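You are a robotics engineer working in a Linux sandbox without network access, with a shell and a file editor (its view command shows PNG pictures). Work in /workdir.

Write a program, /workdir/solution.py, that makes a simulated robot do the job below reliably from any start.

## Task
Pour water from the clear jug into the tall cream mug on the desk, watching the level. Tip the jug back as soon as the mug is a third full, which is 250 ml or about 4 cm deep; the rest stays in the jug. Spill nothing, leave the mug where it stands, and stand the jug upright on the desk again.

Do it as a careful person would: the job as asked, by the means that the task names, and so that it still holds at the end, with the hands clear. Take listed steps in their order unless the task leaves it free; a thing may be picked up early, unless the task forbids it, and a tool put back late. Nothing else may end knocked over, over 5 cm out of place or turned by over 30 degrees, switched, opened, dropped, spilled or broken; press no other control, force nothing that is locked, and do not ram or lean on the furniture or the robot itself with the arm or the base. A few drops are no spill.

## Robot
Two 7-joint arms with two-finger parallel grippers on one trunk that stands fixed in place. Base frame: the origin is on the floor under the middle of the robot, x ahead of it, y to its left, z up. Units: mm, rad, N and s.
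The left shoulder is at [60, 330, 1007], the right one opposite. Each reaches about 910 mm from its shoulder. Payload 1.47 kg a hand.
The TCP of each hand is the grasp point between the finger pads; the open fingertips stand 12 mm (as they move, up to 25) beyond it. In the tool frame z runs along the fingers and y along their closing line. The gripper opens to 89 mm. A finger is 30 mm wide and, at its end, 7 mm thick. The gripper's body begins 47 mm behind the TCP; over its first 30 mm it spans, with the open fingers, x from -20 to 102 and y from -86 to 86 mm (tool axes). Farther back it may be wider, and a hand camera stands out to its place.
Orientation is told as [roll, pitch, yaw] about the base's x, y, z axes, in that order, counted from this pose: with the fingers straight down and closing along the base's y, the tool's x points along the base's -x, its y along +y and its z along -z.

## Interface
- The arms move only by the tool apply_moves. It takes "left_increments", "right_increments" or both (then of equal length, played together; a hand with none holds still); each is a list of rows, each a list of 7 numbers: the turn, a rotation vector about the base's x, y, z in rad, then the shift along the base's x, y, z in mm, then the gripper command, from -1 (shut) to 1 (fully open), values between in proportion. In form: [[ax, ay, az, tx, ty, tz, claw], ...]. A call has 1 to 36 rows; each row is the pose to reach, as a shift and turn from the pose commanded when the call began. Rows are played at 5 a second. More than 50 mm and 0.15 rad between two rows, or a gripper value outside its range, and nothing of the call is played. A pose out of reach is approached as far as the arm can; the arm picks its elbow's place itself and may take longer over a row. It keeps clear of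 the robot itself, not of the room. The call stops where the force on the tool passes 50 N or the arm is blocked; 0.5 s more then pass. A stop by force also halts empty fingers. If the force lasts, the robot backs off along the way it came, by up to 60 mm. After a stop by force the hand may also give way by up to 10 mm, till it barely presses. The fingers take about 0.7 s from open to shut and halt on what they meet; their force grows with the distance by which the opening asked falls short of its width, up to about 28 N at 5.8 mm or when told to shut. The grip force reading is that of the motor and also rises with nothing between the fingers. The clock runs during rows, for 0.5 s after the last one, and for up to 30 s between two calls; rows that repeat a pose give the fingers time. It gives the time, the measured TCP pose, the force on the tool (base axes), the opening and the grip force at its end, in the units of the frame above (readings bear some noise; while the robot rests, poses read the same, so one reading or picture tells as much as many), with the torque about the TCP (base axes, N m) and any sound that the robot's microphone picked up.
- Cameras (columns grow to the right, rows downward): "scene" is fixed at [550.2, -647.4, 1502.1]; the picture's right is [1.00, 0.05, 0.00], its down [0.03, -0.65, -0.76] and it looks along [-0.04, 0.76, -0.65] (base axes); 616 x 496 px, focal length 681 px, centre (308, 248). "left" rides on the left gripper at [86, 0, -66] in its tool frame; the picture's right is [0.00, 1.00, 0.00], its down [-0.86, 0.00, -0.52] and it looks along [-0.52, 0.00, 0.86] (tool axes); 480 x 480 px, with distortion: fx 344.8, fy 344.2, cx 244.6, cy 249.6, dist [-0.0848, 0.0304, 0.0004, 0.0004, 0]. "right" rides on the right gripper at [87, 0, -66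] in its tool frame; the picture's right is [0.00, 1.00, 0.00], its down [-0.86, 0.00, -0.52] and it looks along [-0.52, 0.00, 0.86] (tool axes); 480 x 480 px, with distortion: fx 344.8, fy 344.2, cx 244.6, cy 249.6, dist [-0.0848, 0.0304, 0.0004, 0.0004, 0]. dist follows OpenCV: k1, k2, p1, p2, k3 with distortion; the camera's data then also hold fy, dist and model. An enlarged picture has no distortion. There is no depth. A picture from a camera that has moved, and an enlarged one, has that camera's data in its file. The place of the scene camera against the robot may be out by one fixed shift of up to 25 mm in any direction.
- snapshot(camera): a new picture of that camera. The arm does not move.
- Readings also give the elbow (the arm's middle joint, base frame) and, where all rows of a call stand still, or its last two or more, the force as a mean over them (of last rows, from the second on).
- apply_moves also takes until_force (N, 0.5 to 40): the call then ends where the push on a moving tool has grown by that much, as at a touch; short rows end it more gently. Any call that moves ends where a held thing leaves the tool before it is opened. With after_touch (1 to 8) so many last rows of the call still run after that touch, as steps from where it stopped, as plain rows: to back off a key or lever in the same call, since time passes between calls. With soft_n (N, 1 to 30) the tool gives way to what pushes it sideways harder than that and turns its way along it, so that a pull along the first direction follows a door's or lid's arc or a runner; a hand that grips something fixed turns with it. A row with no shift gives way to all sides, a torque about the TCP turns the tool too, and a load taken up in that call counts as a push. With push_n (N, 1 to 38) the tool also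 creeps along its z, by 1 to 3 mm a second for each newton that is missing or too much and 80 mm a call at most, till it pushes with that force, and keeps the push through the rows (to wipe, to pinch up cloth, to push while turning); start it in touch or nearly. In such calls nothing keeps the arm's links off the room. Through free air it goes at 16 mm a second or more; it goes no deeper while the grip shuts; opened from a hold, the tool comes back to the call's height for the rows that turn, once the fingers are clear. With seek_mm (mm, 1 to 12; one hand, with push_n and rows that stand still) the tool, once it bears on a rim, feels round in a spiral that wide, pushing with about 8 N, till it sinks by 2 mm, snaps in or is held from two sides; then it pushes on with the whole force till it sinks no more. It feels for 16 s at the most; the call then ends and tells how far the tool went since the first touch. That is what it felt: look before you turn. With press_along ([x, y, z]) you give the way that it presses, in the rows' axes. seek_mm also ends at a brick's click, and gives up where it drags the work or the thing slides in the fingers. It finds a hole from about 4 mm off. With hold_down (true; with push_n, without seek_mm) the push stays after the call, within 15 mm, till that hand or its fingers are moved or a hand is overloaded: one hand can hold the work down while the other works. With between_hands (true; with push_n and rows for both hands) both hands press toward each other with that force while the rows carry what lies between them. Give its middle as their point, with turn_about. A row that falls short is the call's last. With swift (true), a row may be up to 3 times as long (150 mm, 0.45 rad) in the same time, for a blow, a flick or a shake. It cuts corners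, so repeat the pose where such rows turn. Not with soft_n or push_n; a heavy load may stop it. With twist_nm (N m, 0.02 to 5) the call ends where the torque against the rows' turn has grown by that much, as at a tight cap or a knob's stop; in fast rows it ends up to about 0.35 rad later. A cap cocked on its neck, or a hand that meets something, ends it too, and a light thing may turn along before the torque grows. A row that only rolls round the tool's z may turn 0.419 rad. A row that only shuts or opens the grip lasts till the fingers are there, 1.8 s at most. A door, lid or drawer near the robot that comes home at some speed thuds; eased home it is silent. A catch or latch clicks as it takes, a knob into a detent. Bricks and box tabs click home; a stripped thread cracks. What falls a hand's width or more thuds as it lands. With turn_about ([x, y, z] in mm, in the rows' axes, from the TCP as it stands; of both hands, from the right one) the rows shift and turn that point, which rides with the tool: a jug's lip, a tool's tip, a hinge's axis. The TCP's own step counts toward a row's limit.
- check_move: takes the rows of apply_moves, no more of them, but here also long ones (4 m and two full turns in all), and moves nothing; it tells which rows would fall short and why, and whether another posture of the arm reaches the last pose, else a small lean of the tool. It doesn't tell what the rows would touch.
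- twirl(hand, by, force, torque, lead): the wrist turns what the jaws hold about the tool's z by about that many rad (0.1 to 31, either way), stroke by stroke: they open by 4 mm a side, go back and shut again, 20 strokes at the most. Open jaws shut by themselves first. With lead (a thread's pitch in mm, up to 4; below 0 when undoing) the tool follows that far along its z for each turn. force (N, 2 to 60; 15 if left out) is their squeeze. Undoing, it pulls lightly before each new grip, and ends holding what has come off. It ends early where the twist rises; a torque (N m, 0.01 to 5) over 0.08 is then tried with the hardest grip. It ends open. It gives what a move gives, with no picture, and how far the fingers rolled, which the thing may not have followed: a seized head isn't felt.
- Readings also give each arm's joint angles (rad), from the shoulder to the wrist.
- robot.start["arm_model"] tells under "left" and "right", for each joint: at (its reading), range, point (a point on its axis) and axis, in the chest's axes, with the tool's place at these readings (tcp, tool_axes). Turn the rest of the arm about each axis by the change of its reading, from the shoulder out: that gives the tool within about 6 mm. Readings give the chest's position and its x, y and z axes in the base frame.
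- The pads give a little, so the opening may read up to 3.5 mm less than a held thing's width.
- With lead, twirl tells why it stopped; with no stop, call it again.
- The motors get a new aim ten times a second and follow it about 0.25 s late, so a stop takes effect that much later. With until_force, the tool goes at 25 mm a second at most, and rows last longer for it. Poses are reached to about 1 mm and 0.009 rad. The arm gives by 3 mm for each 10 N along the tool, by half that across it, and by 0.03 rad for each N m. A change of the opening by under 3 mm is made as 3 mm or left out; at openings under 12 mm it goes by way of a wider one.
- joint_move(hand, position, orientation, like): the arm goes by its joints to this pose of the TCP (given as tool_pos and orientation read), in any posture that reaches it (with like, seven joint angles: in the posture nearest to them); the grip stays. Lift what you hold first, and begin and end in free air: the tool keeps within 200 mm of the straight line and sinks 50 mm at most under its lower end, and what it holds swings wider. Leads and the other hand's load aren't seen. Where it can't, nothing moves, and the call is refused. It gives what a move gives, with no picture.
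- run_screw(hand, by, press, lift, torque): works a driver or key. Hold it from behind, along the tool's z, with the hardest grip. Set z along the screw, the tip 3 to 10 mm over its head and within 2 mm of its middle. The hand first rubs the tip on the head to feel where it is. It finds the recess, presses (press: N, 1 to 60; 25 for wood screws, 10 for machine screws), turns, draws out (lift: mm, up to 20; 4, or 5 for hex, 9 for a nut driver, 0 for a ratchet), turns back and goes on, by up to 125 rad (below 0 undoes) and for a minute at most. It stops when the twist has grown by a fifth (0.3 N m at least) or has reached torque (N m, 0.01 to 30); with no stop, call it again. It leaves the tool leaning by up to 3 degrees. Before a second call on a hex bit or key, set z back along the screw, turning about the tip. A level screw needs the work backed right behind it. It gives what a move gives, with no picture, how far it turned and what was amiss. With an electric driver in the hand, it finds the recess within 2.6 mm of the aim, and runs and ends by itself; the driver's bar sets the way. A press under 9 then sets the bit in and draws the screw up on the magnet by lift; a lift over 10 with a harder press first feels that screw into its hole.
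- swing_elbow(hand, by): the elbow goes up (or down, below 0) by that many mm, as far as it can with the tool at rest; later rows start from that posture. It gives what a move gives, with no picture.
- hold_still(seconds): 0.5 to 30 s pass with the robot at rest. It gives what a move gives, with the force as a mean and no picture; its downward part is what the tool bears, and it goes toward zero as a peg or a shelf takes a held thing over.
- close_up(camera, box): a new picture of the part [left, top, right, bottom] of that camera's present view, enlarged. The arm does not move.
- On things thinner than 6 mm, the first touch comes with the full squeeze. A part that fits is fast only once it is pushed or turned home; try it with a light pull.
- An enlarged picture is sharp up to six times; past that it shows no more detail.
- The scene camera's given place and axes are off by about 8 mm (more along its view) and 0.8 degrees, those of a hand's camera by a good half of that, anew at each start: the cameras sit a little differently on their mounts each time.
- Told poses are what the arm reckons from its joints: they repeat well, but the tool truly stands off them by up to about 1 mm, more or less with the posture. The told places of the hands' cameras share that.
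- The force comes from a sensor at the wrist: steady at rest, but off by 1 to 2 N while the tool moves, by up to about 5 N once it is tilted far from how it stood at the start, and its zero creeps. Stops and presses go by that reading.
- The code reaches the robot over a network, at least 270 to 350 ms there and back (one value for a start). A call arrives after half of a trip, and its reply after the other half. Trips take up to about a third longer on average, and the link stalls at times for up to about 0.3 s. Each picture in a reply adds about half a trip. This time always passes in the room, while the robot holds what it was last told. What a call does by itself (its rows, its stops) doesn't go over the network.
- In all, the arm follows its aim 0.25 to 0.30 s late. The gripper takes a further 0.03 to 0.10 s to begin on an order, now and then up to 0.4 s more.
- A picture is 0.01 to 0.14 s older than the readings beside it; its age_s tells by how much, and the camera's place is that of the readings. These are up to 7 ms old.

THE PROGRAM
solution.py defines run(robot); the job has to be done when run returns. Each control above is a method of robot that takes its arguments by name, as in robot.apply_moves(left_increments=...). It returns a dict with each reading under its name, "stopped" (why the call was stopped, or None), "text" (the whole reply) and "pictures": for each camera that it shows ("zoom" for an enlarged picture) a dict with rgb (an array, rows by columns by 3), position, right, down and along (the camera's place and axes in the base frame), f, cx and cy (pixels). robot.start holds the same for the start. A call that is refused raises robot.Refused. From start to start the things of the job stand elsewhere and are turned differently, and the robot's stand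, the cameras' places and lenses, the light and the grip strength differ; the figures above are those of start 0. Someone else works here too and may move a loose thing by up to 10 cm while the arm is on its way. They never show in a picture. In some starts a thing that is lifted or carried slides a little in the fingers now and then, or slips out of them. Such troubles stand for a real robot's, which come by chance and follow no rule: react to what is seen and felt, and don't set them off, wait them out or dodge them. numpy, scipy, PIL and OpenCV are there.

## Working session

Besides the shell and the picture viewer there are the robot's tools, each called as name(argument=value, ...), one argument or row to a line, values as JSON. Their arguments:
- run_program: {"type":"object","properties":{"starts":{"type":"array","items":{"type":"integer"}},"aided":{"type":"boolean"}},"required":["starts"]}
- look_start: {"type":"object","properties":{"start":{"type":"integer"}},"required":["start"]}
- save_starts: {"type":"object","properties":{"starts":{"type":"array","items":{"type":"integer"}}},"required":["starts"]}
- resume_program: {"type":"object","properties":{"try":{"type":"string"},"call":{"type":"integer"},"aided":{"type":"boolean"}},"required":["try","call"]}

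Start 0 reads:
time: 0.0
left_tool_pos: [385.2, 68.4, 1135.0]
left_orientation: [0.0, -0.002, 0.0]
left_ft_force: [0.0, 0.0, 0.0]
left_moment: [0.0, 0.0, 0.0]
left_grip_width: 88.8
left_finger_force: 0.0
left_joint angles: [0.71, -0.18, -0.028, 1.752, -0.007, 1.569, -2.459]
left_elbow: [59.9, 331.9, 1305.1]
right_tool_pos: [332.0, -206.1, 1117.9]
right_orientation: [0.002, 0.0, 0.004]
right_ft_force: [0.0, 0.0, 0.0]
right_moment: [0.0, 0.0, 0.0]
right_grip_width: 88.8
right_finger_force: 0.0
right_joint angles: [1.183, -0.696, -0.473, 2.122, -0.297, 1.655, -2.363]
right_elbow: [25.0, -480.1, 1261.8]
chest position: [-0.0, -0.0, 1007.0]
chest axes: [[1.0, 0.0, 0.0], [0.0, 1.0, 0.0], [0.0, 0.0, 1.0]]
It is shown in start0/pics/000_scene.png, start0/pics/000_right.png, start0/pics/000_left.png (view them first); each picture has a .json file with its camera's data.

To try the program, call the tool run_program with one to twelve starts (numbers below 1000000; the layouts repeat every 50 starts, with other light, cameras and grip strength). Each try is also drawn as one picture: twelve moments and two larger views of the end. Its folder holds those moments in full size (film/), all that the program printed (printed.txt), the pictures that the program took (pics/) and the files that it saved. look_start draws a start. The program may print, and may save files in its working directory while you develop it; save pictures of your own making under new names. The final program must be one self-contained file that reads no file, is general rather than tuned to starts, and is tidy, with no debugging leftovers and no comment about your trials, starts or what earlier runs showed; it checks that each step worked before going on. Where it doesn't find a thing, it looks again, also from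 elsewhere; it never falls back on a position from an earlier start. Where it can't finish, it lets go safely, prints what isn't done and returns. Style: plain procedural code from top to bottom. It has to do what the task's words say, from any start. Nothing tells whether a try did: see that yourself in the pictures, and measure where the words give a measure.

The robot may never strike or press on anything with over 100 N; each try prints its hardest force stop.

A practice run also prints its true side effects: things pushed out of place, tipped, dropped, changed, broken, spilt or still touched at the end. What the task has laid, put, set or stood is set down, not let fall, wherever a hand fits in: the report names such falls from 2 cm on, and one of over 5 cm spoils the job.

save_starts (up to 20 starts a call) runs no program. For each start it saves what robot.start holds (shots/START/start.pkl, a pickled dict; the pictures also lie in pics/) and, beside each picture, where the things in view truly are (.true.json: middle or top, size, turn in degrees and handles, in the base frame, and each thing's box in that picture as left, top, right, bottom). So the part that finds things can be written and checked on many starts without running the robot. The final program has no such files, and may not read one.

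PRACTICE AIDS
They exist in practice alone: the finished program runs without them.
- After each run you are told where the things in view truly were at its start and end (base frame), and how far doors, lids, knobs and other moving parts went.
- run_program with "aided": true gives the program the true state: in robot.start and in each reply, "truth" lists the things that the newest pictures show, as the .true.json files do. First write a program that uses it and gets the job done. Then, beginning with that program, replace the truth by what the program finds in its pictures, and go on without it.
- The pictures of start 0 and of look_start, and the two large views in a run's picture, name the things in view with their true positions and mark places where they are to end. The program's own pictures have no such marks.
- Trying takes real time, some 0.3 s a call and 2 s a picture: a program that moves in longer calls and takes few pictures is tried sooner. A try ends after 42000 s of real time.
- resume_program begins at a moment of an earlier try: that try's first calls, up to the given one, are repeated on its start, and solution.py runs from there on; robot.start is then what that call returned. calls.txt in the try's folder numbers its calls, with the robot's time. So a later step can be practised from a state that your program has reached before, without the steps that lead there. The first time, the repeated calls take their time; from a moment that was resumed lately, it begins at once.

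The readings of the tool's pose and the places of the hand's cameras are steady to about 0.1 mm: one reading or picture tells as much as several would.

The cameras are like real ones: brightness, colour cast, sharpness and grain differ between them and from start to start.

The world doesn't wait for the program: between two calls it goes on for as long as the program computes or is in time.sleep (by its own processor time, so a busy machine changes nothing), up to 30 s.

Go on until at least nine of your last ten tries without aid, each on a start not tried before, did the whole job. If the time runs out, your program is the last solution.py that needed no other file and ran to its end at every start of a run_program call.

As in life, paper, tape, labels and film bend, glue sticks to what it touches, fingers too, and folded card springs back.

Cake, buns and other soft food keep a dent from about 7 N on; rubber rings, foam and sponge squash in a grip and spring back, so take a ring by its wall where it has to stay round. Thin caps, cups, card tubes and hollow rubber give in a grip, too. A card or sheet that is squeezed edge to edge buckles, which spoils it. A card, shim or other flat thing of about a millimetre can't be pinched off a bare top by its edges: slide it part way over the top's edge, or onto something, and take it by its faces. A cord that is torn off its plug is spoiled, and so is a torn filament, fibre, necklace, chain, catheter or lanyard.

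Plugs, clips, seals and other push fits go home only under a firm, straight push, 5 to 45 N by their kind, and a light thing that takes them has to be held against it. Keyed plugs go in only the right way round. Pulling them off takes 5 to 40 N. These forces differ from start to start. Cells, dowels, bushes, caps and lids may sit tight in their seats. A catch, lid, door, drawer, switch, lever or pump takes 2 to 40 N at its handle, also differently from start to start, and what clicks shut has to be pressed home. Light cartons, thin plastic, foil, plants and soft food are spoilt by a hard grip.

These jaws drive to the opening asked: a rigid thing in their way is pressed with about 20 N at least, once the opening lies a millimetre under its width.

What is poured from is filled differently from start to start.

```bash
cd /workdir; ls -laR . | head -50; cat start0/pics/*.json; nproc; free -g; python3 -V
```

```text
.:
total 16
drwxr-xr-x  4 agent agent 4096 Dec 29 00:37 .
drwxr-xr-x 22 root  root  4096 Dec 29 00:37 ..
drwxr-xr-x  2 agent agent 4096 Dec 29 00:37 pics
drwxr-xr-x  3 agent agent 4096 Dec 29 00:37 start0

./pics:
total 8
drwxr-xr-x 2 agent agent 4096 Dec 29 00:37 .
drwxr-xr-x 4 agent agent 4096 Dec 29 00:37 ..

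./start0:
total 12
drwxr-xr-x 3 agent agent 4096 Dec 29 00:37 .
drwxr-xr-x 4 agent agent 4096 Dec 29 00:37 ..
drwxr-xr-x 2 agent agent 4096 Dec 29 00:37 pics

./start0/pics:
total 1160
drwxr-xr-x 2 agent agent   4096 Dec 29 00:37 .
drwxr-xr-x 3 agent agent   4096 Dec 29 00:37 ..
-rw-r--r-- 1 agent agent    267 Jan  1  1970 000_left.json
-rw-r--r-- 1 agent agent 302572 Jan  1  1970 000_left.png
-rw-r--r-- 1 agent agent    266 Jan  1  1970 000_right.json
-rw-r--r-- 1 agent agent 398137 Jan  1  1970 000_right.png
-rw-r--r-- 1 agent agent    196 Jan  1  1970 000_scene.json
-rw-r--r-- 1 agent agent 462746 Jan  1  1970 000_scene.png
{"position": [299.1, 68.0, 1201.4], "right": [-0.0005, 1.0, 0.0], "down": [0.8551, 0.0003, 0.5185], "along": [0.5185, 0.0003, -0.8551], "f": 344.8, "cx": 244.6, "cy": 249.6, "fy": 344.2, "dist": [-0.0848, 0.0304, 0.0004, 0.0004, 0], "model": "radial", "age_s": 0.111}{"position": [244.8, -206.8, 1183.3], "right": [-0.0037, 1.0, 0.0002], "down": [0.856, 0.0031, 0.517], "along": [0.517, 0.0021, -0.856], "f": 344.8, "cx": 244.6, "cy": 249.6, "fy": 344.2, "dist": [-0.0848, 0.0304, 0.0004, 0.0004, 0], "model": "radial", "age_s": 0.1}{"position": [550.2, -647.4, 1502.1], "right": [0.9988, 0.0496, 0.0], "down": [0.0323, -0.6496, -0.7596], "along": [-0.0377, 0.7586, -0.6504], "f": 681.4, "cx": 308.0, "cy": 248.0, "age_s": 0.109}2
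               total        used        free      shared  buff/cache   available
Mem:               3           0           3           0           0           3
Swap:              0           0           0
Python 3.13.15
```

View /workdir/start0/pics/000_scene.png

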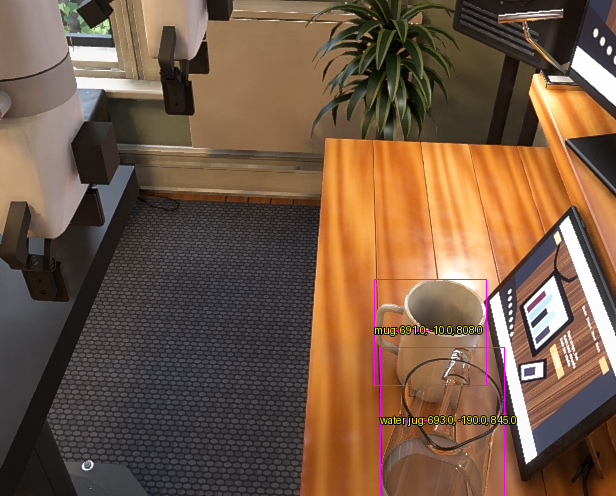

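View /workdir/start0/pics/000_right.png

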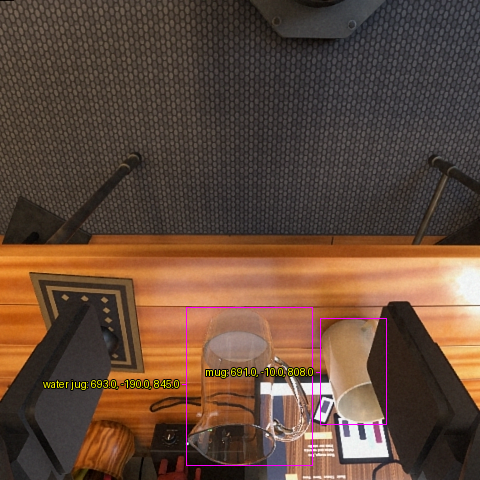

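View /workdir/start0/pics/000_left.png

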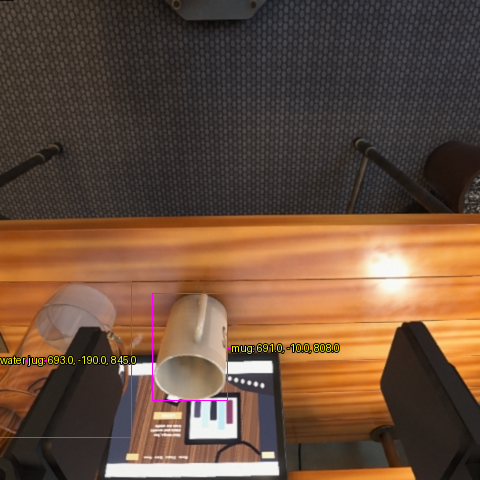

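save_starts(
  starts=[0,1,2,3,4,5,6,7,8,9,10,11,12,13,14,15,16,17,18,19],
)

```text
shots/0: start.pkl, pics/000_scene.true.json, pics/000_right.true.json, pics/000_left.true.json
shots/1: start.pkl, pics/000_scene.true.json, pics/000_right.true.json, pics/000_left.true.json
shots/2: start.pkl, pics/000_scene.true.json, pics/000_right.true.json, pics/000_left.true.json
shots/3: start.pkl, pics/000_scene.true.json, pics/000_right.true.json, pics/000_left.true.json
shots/4: start.pkl, pics/000_scene.true.json, pics/000_right.true.json, pics/000_left.true.json
shots/5: start.pkl, pics/000_scene.true.json, pics/000_right.true.json, pics/000_left.true.json
shots/6: start.pkl, pics/000_scene.true.json, pics/000_right.true.json, pics/000_left.true.json
shots/7: start.pkl, pics/000_scene.true.json, pics/000_right.true.json, pics/000_left.true.json
shots/8: start.pkl, pics/000_scene.true.json, pics/000_right.true.json, pics/000_left.true.json
shots/9: start.pkl, pics/000_scene.true.json, pics/000_right.true.json, pics/000_left.true.json
shots/10: start.pkl, pics/000_scene.true.json, pics/000_right.true.json, pics/000_left.true.json
shots/11: start.pkl, pics/000_scene.true.json, pics/000_right.true.json, pics/000_left.true.json
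shots/12: start.pkl, pics/000_scene.true.json, pics/000_right.true.json, pics/000_left.true.json
shots/13: start.pkl, pics/000_scene.true.json, pics/000_right.true.json, pics/000_left.true.json
shots/14: start.pkl, pics/000_scene.true.json, pics/000_right.true.json, pics/000_left.true.json
shots/15: start.pkl, pics/000_scene.true.json, pics/000_right.true.json, pics/000_left.true.json
shots/16: start.pkl, pics/000_scene.true.json, pics/000_right.true.json, pics/000_left.true.json
shots/17: start.pkl, pics/000_scene.true.json, pics/000_right.true.json, pics/000_left.true.json
shots/18: start.pkl, pics/000_scene.true.json, pics/000_right.true.json, pics/000_left.true.json
shots/19: start.pkl, pics/000_scene.true.json, pics/000_right.true.json, pics/000_left.true.json
```

look_start(
  start=1,
)

```text
time: 0.0
left_tool_pos: [387.6, 253.1, 1157.0]
left_orientation: [0.0, 0.0, 0.0]
left_ft_force: [0.0, 0.0, 0.0]
left_moment: [0.0, 0.0, 0.0]
left_grip_width: 88.8
left_finger_force: 0.0
left_joint angles: [1.347, -0.653, -0.688, 1.881, -0.405, 1.775, -2.459]
left_elbow: [59.9, 479.1, 1264.0]
right_tool_pos: [464.6, -651.3, 1153.5]
right_orientation: [-0.002, -0.002, -0.002]
right_ft_force: [0.0, 0.0, 0.0]
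right_moment: [0.0, 0.0, 0.0]
right_grip_width: 88.8
right_finger_force: 0.2
right_joint angles: [-0.679, 0.197, 0.009, 1.26, -0.002, 1.684, 2.473]
right_elbow: [144.9, -398.1, 1283.9]
chest position: [0.1, 0.1, 1007.1]
chest axes: [[1.0, 0.0, 0.0], [0.0, 1.0, 0.0], [0.0, 0.0, 1.0]]
pictures: runs/002_start1/pics/000_scene.png, runs/002_start1/pics/000_right.png, runs/002_start1/pics/000_left.png
```

```bash
cd /workdir; cat shots/0/pics/*.true.json; echo; python3 -c "
import pickle
d=pickle.load(open('shots/0/start.pkl','rb'))
for k,v in d.items():
    if k=='pictures':
        for c,p in v.items(): print(c,{a:(b if a!='rgb' else b.shape) for a,b in p.items()})
    else: print(k,repr(v))
"; pip list 2>/dev/null
```

```text
{"time_s": 0.0, "things": [{"name": "water jug", "centre": [693.0, -190.0, 845.0], "size": [175.0, 119.0, 210.0], "yaw": 74.0, "tilt": 0, "foot_top_z": [740.0, 950.0], "handles": [[715.0, -112.0, 874.0]], "box": [-10, 281, 131, 437]}, {"name": "mug", "centre": [691.0, -10.0, 808.0], "size": [141.0, 101.0, 135.0], "yaw": 167.0, "tilt": 0, "foot_top_z": [740.0, 875.0], "handles": [[629.0, 5.0, 817.0]], "box": [152, 293, 227, 400]}]}{"time_s": 0.0, "things": [{"name": "water jug", "centre": [693.0, -190.0, 845.0], "size": [175.0, 119.0, 210.0], "yaw": 74.0, "tilt": 0, "foot_top_z": [740.0, 950.0], "handles": [[715.0, -112.0, 874.0]], "box": [186, 307, 312, 465]}, {"name": "mug", "centre": [691.0, -10.0, 808.0], "size": [141.0, 101.0, 135.0], "yaw": 167.0, "tilt": 0, "foot_top_z": [740.0, 875.0], "handles": [[629.0, 5.0, 817.0]], "box": [320, 318, 386, 424]}]}{"time_s": 0.0, "things": [{"name": "water jug", "centre": [693.0, -190.0, 845.0], "size": [175.0, 119.0, 210.0], "yaw": 74.0, "tilt": 0, "foot_top_z": [740.0, 950.0], "handles": [[715.0, -112.0, 874.0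]], "box": [380, 347, 504, 496]}, {"name": "mug", "centre": [691.0, -10.0, 808.0], "size": [141.0, 101.0, 135.0], "yaw": 167.0, "tilt": 0, "foot_top_z": [740.0, 875.0], "handles": [[629.0, 5.0, 817.0]], "box": [374, 279, 486, 385]}]}
stopped None
text 'time: 0.0\nleft_tool_pos: [385.2, 68.4, 1135.0]\nleft_orientation: [0.0, -0.002, 0.0]\nleft_ft_force: [0.0, 0.0, 0.0]\nleft_moment: [0.0, 0.0, 0.0]\nleft_grip_width: 88.8\nleft_finger_force: 0.0\nleft_joint angles: [0.71, -0.18, -0.028, 1.752, -0.007, 1.569, -2.459]\nleft_elbow: [59.9, 331.9, 1305.1]\nright_tool_pos: [332.0, -206.1, 1117.9]\nright_orientation: [0.002, 0.0, 0.004]\nright_ft_force: [0.0, 0.0, 0.0]\nright_moment: [0.0, 0.0, 0.0]\nright_grip_width: 88.8\nright_finger_force: 0.0\nright_joint angles: [1.183, -0.696, -0.473, 2.122, -0.297, 1.655, -2.363]\nright_elbow: [25.0, -480.1, 1261.8]\nchest position: [-0.0, -0.0, 1007.0]\nchest axes: [[1.0, 0.0, 0.0], [0.0, 1.0, 0.0], [0.0, 0.0, 1.0]]'
time 0.0
left_tool_pos [385.2, 68.4, 1135.0]
left_orientation [0.0, -0.002, 0.0]
left_ft_force [0.0, 0.0, 0.0]
left_moment [0.0, 0.0, 0.0]
left_grip_width 88.8
left_finger_force 0.0
left_joint angles [0.71, -0.18, -0.028, 1.752, -0.007, 1.569, -2.459]
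left_elbow [59.9, 331.9, 1305.1]
right_tool_pos [332.0, -206.1, 1117.9]
right_orientation [0.002, 0.0, 0.004]
right_ft_force [0.0, 0.0, 0.0]
right_moment [0.0, 0.0, 0.0]
right_grip_width 88.8
right_finger_force 0.0
right_joint angles [1.183, -0.696, -0.473, 2.122, -0.297, 1.655, -2.363]
right_elbow [25.0, -480.1, 1261.8]
chest position [-0.0, -0.0, 1007.0]
chest axes [[1.0, 0.0, 0.0], [0.0, 1.0, 0.0], [0.0, 0.0, 1.0]]
scene {'position': array([ 550.2, -647.4, 1502.1]), 'right': array([0.9988, 0.0496, 0.    ]), 'down': array([ 0.0323, -0.6496, -0.7596]), 'along': array([-0.0377,  0.7586, -0.6504]), 'f': 681.4, 'cx': 308.0, 'cy': 248.0, 'age_s': 0.109, 'rgb': (496, 616, 3)}
right {'position': array([ 244.8, -206.8, 1183.3]), 'right': array([-3.7e-03,  1.0e+00,  2.0e-04]), 'down': array([0.856 , 0.0031, 0.517 ]), 'along': array([ 0.517 ,  0.0021, -0.856 ]), 'f': 344.8, 'cx': 244.6, 'cy': 249.6, 'fy': 344.2, 'dist': array([-0.0848,  0.0304,  0.0004,  0.0004,  0.    ]), 'model': 'radial', 'age_s': 0.1, 'rgb': (480, 480, 3)}
left {'position': array([ 299.1,   68. , 1201.4]), 'right': array([-5.e-04,  1.e+00,  0.e+00]), 'down': array([8.551e-01, 3.000e-04, 5.185e-01]), 'along': array([ 5.185e-01,  3.000e-04, -8.551e-01]), 'f': 344.8, 'cx': 244.6, 'cy': 249.6, 'fy': 344.2, 'dist': array([-0.0848,  0.0304,  0.0004,  0.0004,  0.    ]), 'model': 'radial', 'age_s': 0.111, 'rgb': (480, 480, 3)}
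arm_model {'left': {'at': [0.71, -0.18029, -0.02775, 1.75179, -0.00628, 1.56975, -2.45865], 'range': [[-3.05433, 3.05433], [-2.02458, 2.05949], [-3.05433, 3.05433], [-0.05236, 3.15905], [-3.05433, 3.05433], [-1.65806, 3.10669], [-3.05433, 3.05433]], 'point': [[60.0, 330.0, 0.0], [60.0, 330.0, 0.0], [20.1, 364.3, 288.2], [60.2, 331.7, 297.7], [326.3, 115.9, 374.9], [326.3, 115.9, 374.9], [385.4, 68.0, 277.9]], 'axis': [[0.0, 0.0, -1.0], [0.6518, 0.7584, 0.0], [0.136, -0.1169, -0.9838], [0.6309, 0.7759, -0.005], [-0.7759, 0.6309, 0.0007], [0.6309, 0.7759, 0.0014], [-0.0011, -0.0008, 1.0]], 'slides': [False, False, False, False, False, False, False], 'tcp': [385.5, 68.2, 128.1], 'tool_axes': [[-1.0, -0.0002, -0.0011], [-0.0002, 1.0, 0.0008], [0.0011, 0.0008, -1.0]]}, 'right': {'at': [1.18264, -0.69639, -0.47351, 2.12232, -0.29688, 1.65492, -2.36265], 'range': [[-3.05433, 3.05433], [-2.02458, 2.05949], [-3.05433, 3.05433], [-0.05236, 3.15905], [-3.05433, 3.05433], [-1.65806, 3.10669], [-3.05433, 3.05433]], 'point': [[60.0, -330.0, 0.0], [60.0, -330.0, 0.0], [-11.2, -504.0, 224.8], [24.6, -479.9, 254.7], [278.3, -259.8, 357.4], [278.3, -259.8, 357.4], [332.1, -206.2, 260.5]], 'axis': [[0.0, 0.0, 1.0], [-0.9256, 0.3785, 0.0], [-0.2428, -0.5938, 0.7671], [-0.6914, 0.6606, 0.2925], [0.7068, 0.7024, 0.0843], [-0.7049, 0.7093, 0.0011], [-0.0005, 0.001, -1.0]], 'slides': [False, False, False, False, False, False, False], 'tcp': [332.0, -206.0, 110.7], 'tool_axes': [[-1.0, -0.0033, 0.0005], [-0.0033, 1.0, 0.001], [-0.0005, 0.001, -1.0]]}}
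```

save_starts(
  starts=[20,21,22,23,24,25,26,27,28,29],
)

```text
shots/20: start.pkl, pics/000_scene.true.json, pics/000_right.true.json, pics/000_left.true.json
shots/21: start.pkl, pics/000_scene.true.json, pics/000_right.true.json, pics/000_left.true.json
shots/22: start.pkl, pics/000_scene.true.json, pics/000_right.true.json, pics/000_left.true.json
shots/23: start.pkl, pics/000_scene.true.json, pics/000_right.true.json, pics/000_left.true.json
shots/24: start.pkl, pics/000_scene.true.json, pics/000_right.true.json, pics/000_left.true.json
shots/25: start.pkl, pics/000_scene.true.json, pics/000_right.true.json, pics/000_left.true.json
shots/26: start.pkl, pics/000_scene.true.json, pics/000_right.true.json, pics/000_left.true.json
shots/27: start.pkl, pics/000_scene.true.json, pics/000_right.true.json, pics/000_left.true.json
shots/28: start.pkl, pics/000_scene.true.json, pics/000_right.true.json, pics/000_left.true.json
shots/29: start.pkl, pics/000_scene.true.json, pics/000_right.true.json, pics/000_left.true.json
```

```bash
cd /workdir; cat > tab.py <<'E'
import pickle,json,glob,sys
import numpy as np
for s in sorted(int(x.split('/')[1]) for x in glob.glob('shots/*')):
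    d=pickle.load(open(f'shots/{s}/start.pkl','rb'))
    T={}
    for c in ('scene','left','right'):
        try:
            for t in json.load(open(f'shots/{s}/pics/000_{c}.true.json'))['things']:
                T.setdefault(t['name'],[t,''])[1]+=c[0]
        except Exception as e: pass
    print(s,'L',d['left_tool_pos'],'R',d['right_tool_pos'],'cam',d['pictures']['scene']['position'],d['pictures']['scene']['along'].round(2))
    for n,(t,c) in T.items():
        print('    ',n,t['centre'],t['size'],t['yaw'],t['foot_top_z'],t.get('handles'),c)
E
python3 tab.py
python3 -c "
from PIL import Image
for k in range(3):
    W=Image.new('RGB',(4*462,3*372))
    for i in range(10):
        s=k*10+i
        W.paste(Image.open(f'shots/{s}/pics/000_scene.png').resize((462,372)),((i%4)*462,(i//4)*372))
    W.save(f'pics/scenes{k}.png')
"
```

```text
0 L [385.2, 68.4, 1135.0] R [332.0, -206.1, 1117.9] cam [ 550.2 -647.4 1502.1] [-0.04  0.76 -0.65]
     water jug [693.0, -190.0, 845.0] [175.0, 119.0, 210.0] 74.0 [740.0, 950.0] [[715.0, -112.0, 874.0]] slr
     mug [691.0, -10.0, 808.0] [141.0, 101.0, 135.0] 167.0 [740.0, 875.0] [[629.0, 5.0, 817.0]] slr
1 L [387.6, 253.1, 1157.0] R [464.6, -651.3, 1153.5] cam [ 737.3   33.2 1991.5] [-0.15  0.09 -0.98]
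     water jug [726.0, -159.0, 845.0] [175.0, 119.0, 210.0] -67.0 [740.0, 950.0] [[757.0, -233.0, 874.0]] slr
     mug [816.0, 290.0, 808.0] [141.0, 101.0, 135.0] 84.0 [740.0, 875.0] [[822.0, 353.0, 817.0]] slr
2 L [373.4, 118.3, 1197.7] R [320.2, -633.9, 1125.2] cam [ 465.9 -140.  1875.6] [ 0.01  0.09 -1.  ]
     water jug [632.0, -227.0, 845.0] [175.0, 119.0, 210.0] 83.0 [740.0, 950.0] [[642.0, -147.0, 874.0]] slr
     mug [557.0, 84.0, 808.0] [141.0, 101.0, 135.0] -87.0 [740.0, 875.0] [[560.0, 21.0, 817.0]] slr
3 L [359.5, 155.3, 1168.6] R [327.8, -627.8, 1108.0] cam [ 724.9 -736.9 1727.4] [-0.33  0.59 -0.74]
     water jug [689.0, -219.0, 845.0] [175.0, 119.0, 210.0] 110.0 [740.0, 950.0] [[661.0, -144.0, 874.0]] slr
     mug [679.0, 96.0, 808.0] [141.0, 101.0, 135.0] -140.0 [740.0, 875.0] [[630.0, 56.0, 817.0]] slr
4 L [370.2, 127.5, 1215.4] R [355.5, -164.8, 1174.5] cam [ 856.  -453.1 1603.2] [-0.43  0.52 -0.74]
     water jug [673.0, -204.0, 845.0] [175.0, 119.0, 210.0] 163.0 [740.0, 950.0] [[596.0, -181.0, 874.0]] slr
     mug [639.0, 57.0, 808.0] [141.0, 101.0, 135.0] -70.0 [740.0, 875.0] [[661.0, -3.0, 817.0]] slr
5 L [323.8, 220.3, 1155.0] R [381.5, -87.3, 1125.3] cam [ 685.   -19.9 1808.4] [-0.2   0.2  -0.96]
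     water jug [600.0, -135.0, 845.0] [175.0, 119.0, 210.0] -77.0 [740.0, 950.0] [[618.0, -214.0, 874.0]] slr
     mug [639.0, 330.0, 808.0] [141.0, 101.0, 135.0] -17.0 [740.0, 875.0] [[699.0, 311.0, 817.0]] slr
6 L [323.0, 220.9, 1152.7] R [377.8, -102.7, 1176.1] cam [ 666.7 -725.1 1821.2] [-0.08  0.71 -0.7 ]
     water jug [670.0, -43.0, 845.0] [175.0, 119.0, 210.0] 92.0 [740.0, 950.0] [[668.0, 37.0, 874.0]] slr
     mug [802.0, 234.0, 808.0] [141.0, 101.0, 135.0] 64.0 [740.0, 875.0] [[830.0, 291.0, 817.0]] slr
7 L [367.5, 135.7, 1109.6] R [327.4, -628.2, 1180.6] cam [ 934.5 -613.7 1766.7] [-0.49  0.41 -0.77]
     water jug [682.0, -277.0, 845.0] [175.0, 119.0, 210.0] 83.0 [740.0, 950.0] [[692.0, -197.0, 874.0]] slr
     mug [709.0, 178.0, 808.0] [141.0, 101.0, 135.0] 123.0 [740.0, 875.0] [[675.0, 231.0, 817.0]] slr
8 L [343.3, 188.2, 1208.5] R [363.3, -146.4, 1200.7] cam [ 662.9   52.6 1804.9] [-0.21  0.03 -0.98]
     water jug [627.0, -152.0, 845.0] [175.0, 119.0, 210.0] -67.0 [740.0, 950.0] [[658.0, -226.0, 874.0]] slr
     mug [653.0, 281.0, 808.0] [141.0, 101.0, 135.0] 171.0 [740.0, 875.0] [[590.0, 291.0, 817.0]] slr
9 L [338.1, 197.6, 1152.9] R [378.0, -102.6, 1125.9] cam [ 801.7  154.2 1813.5] [-0.25 -0.05 -0.97]
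     water jug [628.0, -129.0, 845.0] [175.0, 119.0, 210.0] -71.0 [740.0, 950.0] [[654.0, -205.0, 874.0]] slr
     mug [857.0, 203.0, 808.0] [141.0, 101.0, 135.0] -82.0 [740.0, 875.0] [[866.0, 140.0, 817.0]] slr
10 L [388.2, 345.9, 1149.0] R [382.8, -80.0, 1182.8] cam [ 806.8 -259.4 1643.6] [-0.37  0.55 -0.75]
     water jug [598.0, 98.0, 845.0] [175.0, 119.0, 210.0] 96.0 [740.0, 950.0] [[590.0, 178.0, 874.0]] slr
     mug [763.0, 278.0, 808.0] [141.0, 101.0, 135.0] -61.0 [740.0, 875.0] [[794.0, 223.0, 817.0]] slr
11 L [311.9, 236.3, 1200.0] R [381.4, -88.2, 1172.6] cam [ 685.1  375.7 1777.4] [-0.19 -0.25 -0.95]
     water jug [677.0, -39.0, 845.0] [175.0, 119.0, 210.0] -21.0 [740.0, 950.0] [[752.0, -68.0, 874.0]] slr
     mug [729.0, 325.0, 808.0] [141.0, 101.0, 135.0] -64.0 [740.0, 875.0] [[756.0, 268.0, 817.0]] slr
12 L [373.7, 117.5, 1168.7] R [330.6, -210.8, 1200.9] cam [ 620.   -91.7 1754.2] [-0.14  0.03 -0.99]
     water jug [656.0, -207.0, 845.0] [175.0, 119.0, 210.0] 175.0 [740.0, 950.0] [[576.0, -199.0, 874.0]] slr
     mug [704.0, 38.0, 808.0] [141.0, 101.0, 135.0] -78.0 [740.0, 875.0] [[718.0, -24.0, 817.0]] slr
13 L [324.1, 219.8, 1143.2] R [384.9, -71.1, 1122.3] cam [ 813.7  285.2 1808.2] [-0.29 -0.15 -0.95]
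     water jug [630.0, -39.0, 845.0] [175.0, 119.0, 210.0] -97.0 [740.0, 950.0] [[620.0, -119.0, 874.0]] slr
     mug [822.0, 303.0, 808.0] [141.0, 101.0, 135.0] -41.0 [740.0, 875.0] [[870.0, 262.0, 817.0]] slr
14 L [373.4, 274.0, 1118.6] R [374.4, -114.6, 1182.4] cam [ 713.1 -316.  1634.9] [-0.27  0.53 -0.8 ]
     water jug [595.0, -33.0, 845.0] [175.0, 119.0, 210.0] 109.0 [740.0, 950.0] [[569.0, 43.0, 874.0]] slr
     mug [703.0, 272.0, 808.0] [141.0, 101.0, 135.0] 1.0 [740.0, 875.0] [[766.0, 273.0, 817.0]] slr
15 L [320.2, 226.2, 1159.9] R [375.0, -114.0, 1165.8] cam [ 794.5 -338.6 1549.3] [-0.42  0.55 -0.72]
     water jug [645.0, -64.0, 845.0] [175.0, 119.0, 210.0] 46.0 [740.0, 950.0] [[701.0, -6.0, 874.0]] slr
     mug [588.0, 259.0, 808.0] [141.0, 101.0, 135.0] -76.0 [740.0, 875.0] [[603.0, 197.0, 817.0]] slr
16 L [385.2, 71.5, 1148.7] R [333.4, -204.4, 1144.3] cam [ 778.1 -245.3 1677.7] [-0.38  0.22 -0.9 ]
     water jug [643.0, -228.0, 845.0] [175.0, 119.0, 210.0] -78.0 [740.0, 950.0] [[660.0, -306.0, 874.0]] slr
     mug [627.0, 12.0, 808.0] [141.0, 101.0, 135.0] 171.0 [740.0, 875.0] [[564.0, 22.0, 817.0]] slr
17 L [325.3, 218.0, 1196.9] R [382.0, -85.5, 1192.8] cam [ 732.6 -346.6 1654.3] [-0.26  0.53 -0.81]
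     water jug [638.0, -111.0, 845.0] [175.0, 119.0, 210.0] -102.0 [740.0, 950.0] [[621.0, -189.0, 874.0]] slr
     mug [684.0, 259.0, 808.0] [141.0, 101.0, 135.0] 87.0 [740.0, 875.0] [[688.0, 322.0, 817.0]] slr
18 L [358.9, 155.4, 1174.6] R [349.3, -606.8, 1204.5] cam [ 726.4 -453.7 1935.2] [-0.12  0.42 -0.9 ]
     water jug [715.0, -304.0, 845.0] [175.0, 119.0, 210.0] -6.0 [740.0, 950.0] [[795.0, -312.0, 874.0]] slr
     mug [745.0, 302.0, 808.0] [141.0, 101.0, 135.0] 79.0 [740.0, 875.0] [[757.0, 364.0, 817.0]] slr
19 L [354.5, 166.6, 1204.1] R [338.8, -618.0, 1174.3] cam [1021.2 -542.8 1749. ] [-0.57  0.37 -0.74]
     water jug [675.0, -317.0, 845.0] [175.0, 119.0, 210.0] -138.0 [740.0, 950.0] [[615.0, -370.0, 874.0]] slr
     mug [697.0, 222.0, 808.0] [141.0, 101.0, 135.0] -98.0 [740.0, 875.0] [[688.0, 159.0, 817.0]] slr
20 L [358.3, 157.4, 1201.6] R [379.7, -96.2, 1187.2] cam [ 832.1 -344.8 1653.1] [-0.34  0.48 -0.81]
     water jug [723.0, -141.0, 845.0] [175.0, 119.0, 210.0] 46.0 [740.0, 950.0] [[779.0, -83.0, 874.0]] slr
     mug [685.0, 252.0, 808.0] [141.0, 101.0, 135.0] -138.0 [740.0, 875.0] [[638.0, 210.0, 817.0]] slr
21 L [344.6, 185.8, 1112.8] R [382.4, -83.7, 1184.2] cam [ 657.9 -182.7 1859.9] [-0.11  0.27 -0.96]
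     water jug [559.0, -186.0, 845.0] [175.0, 119.0, 210.0] -42.0 [740.0, 950.0] [[619.0, -240.0, 874.0]] slr
     mug [775.0, 336.0, 808.0] [141.0, 101.0, 135.0] 165.0 [740.0, 875.0] [[714.0, 353.0, 817.0]] slr
22 L [372.2, 123.3, 1121.4] R [361.8, -150.2, 1189.1] cam [ 668.   -59.6 1696.6] [-0.28  0.12 -0.95]
     water jug [569.0, -102.0, 845.0] [175.0, 119.0, 210.0] 10.0 [740.0, 950.0] [[648.0, -87.0, 874.0]] slr
     mug [604.0, 79.0, 808.0] [141.0, 101.0, 135.0] 20.0 [740.0, 875.0] [[663.0, 101.0, 817.0]] slr
23 L [365.9, 283.6, 1146.6] R [378.9, -99.9, 1109.7] cam [ 851.   160.1 1775.5] [-0.29 -0.04 -0.96]
     water jug [617.0, -29.0, 845.0] [175.0, 119.0, 210.0] -52.0 [740.0, 950.0] [[666.0, -93.0, 874.0]] slr
     mug [781.0, 296.0, 808.0] [141.0, 101.0, 135.0] 19.0 [740.0, 875.0] [[840.0, 317.0, 817.0]] slr
24 L [356.3, 164.3, 1107.8] R [371.0, -125.6, 1187.3] cam [ 673.9 -443.  1622.2] [-0.24  0.58 -0.78]
     water jug [608.0, -174.0, 845.0] [175.0, 119.0, 210.0] 131.0 [740.0, 950.0] [[556.0, -113.0, 874.0]] slr
     mug [598.0, 254.0, 808.0] [141.0, 101.0, 135.0] -5.0 [740.0, 875.0] [[661.0, 248.0, 817.0]] slr
25 L [350.4, 174.8, 1119.0] R [369.7, -129.5, 1202.0] cam [ 893.7 -740.  1882.2] [-0.23  0.64 -0.73]
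     water jug [742.0, -148.0, 845.0] [175.0, 119.0, 210.0] 97.0 [740.0, 950.0] [[732.0, -68.0, 874.0]] slr
     mug [841.0, 256.0, 808.0] [141.0, 101.0, 135.0] -146.0 [740.0, 875.0] [[788.0, 221.0, 817.0]] slr
26 L [385.7, 67.6, 1197.7] R [303.4, -248.2, 1169.1] cam [ 747.8 -520.7 1587.9] [-0.36  0.55 -0.76]
     water jug [647.0, -237.0, 845.0] [175.0, 119.0, 210.0] 90.0 [740.0, 950.0] [[647.0, -156.0, 874.0]] slr
     mug [654.0, -8.0, 808.0] [141.0, 101.0, 135.0] 10.0 [740.0, 875.0] [[717.0, 3.0, 817.0]] slr
27 L [346.0, 307.3, 1142.2] R [380.9, -91.1, 1173.6] cam [ 826.9   56.9 1799.3] [-0.34  0.15 -0.93]
     water jug [701.0, -12.0, 845.0] [175.0, 119.0, 210.0] -94.0 [740.0, 950.0] [[696.0, -92.0, 874.0]] slr
     mug [787.0, 385.0, 808.0] [141.0, 101.0, 135.0] 15.0 [740.0, 875.0] [[848.0, 401.0, 817.0]] slr
28 L [362.1, 147.4, 1167.3] R [362.2, -148.6, 1188.8] cam [ 615.3  227.6 1719.7] [-0.15 -0.26 -0.95]
     water jug [599.0, -94.0, 845.0] [175.0, 119.0, 210.0] -103.0 [740.0, 950.0] [[581.0, -173.0, 874.0]] slr
     mug [662.0, 173.0, 808.0] [141.0, 101.0, 135.0] 171.0 [740.0, 875.0] [[599.0, 183.0, 817.0]] slr
29 L [362.4, 149.5, 1199.5] R [453.7, -665.0, 1086.6] cam [ 964.5 -359.6 2257.4] [-0.38  0.17 -0.91]
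     water jug [641.0, -263.0, 845.0] [175.0, 119.0, 210.0] -51.0 [740.0, 950.0] [[692.0, -325.0, 874.0]] slr
     mug [610.0, 299.0, 808.0] [141.0, 101.0, 135.0] -145.0 [740.0, 875.0] [[558.0, 263.0, 817.0]] slr
```

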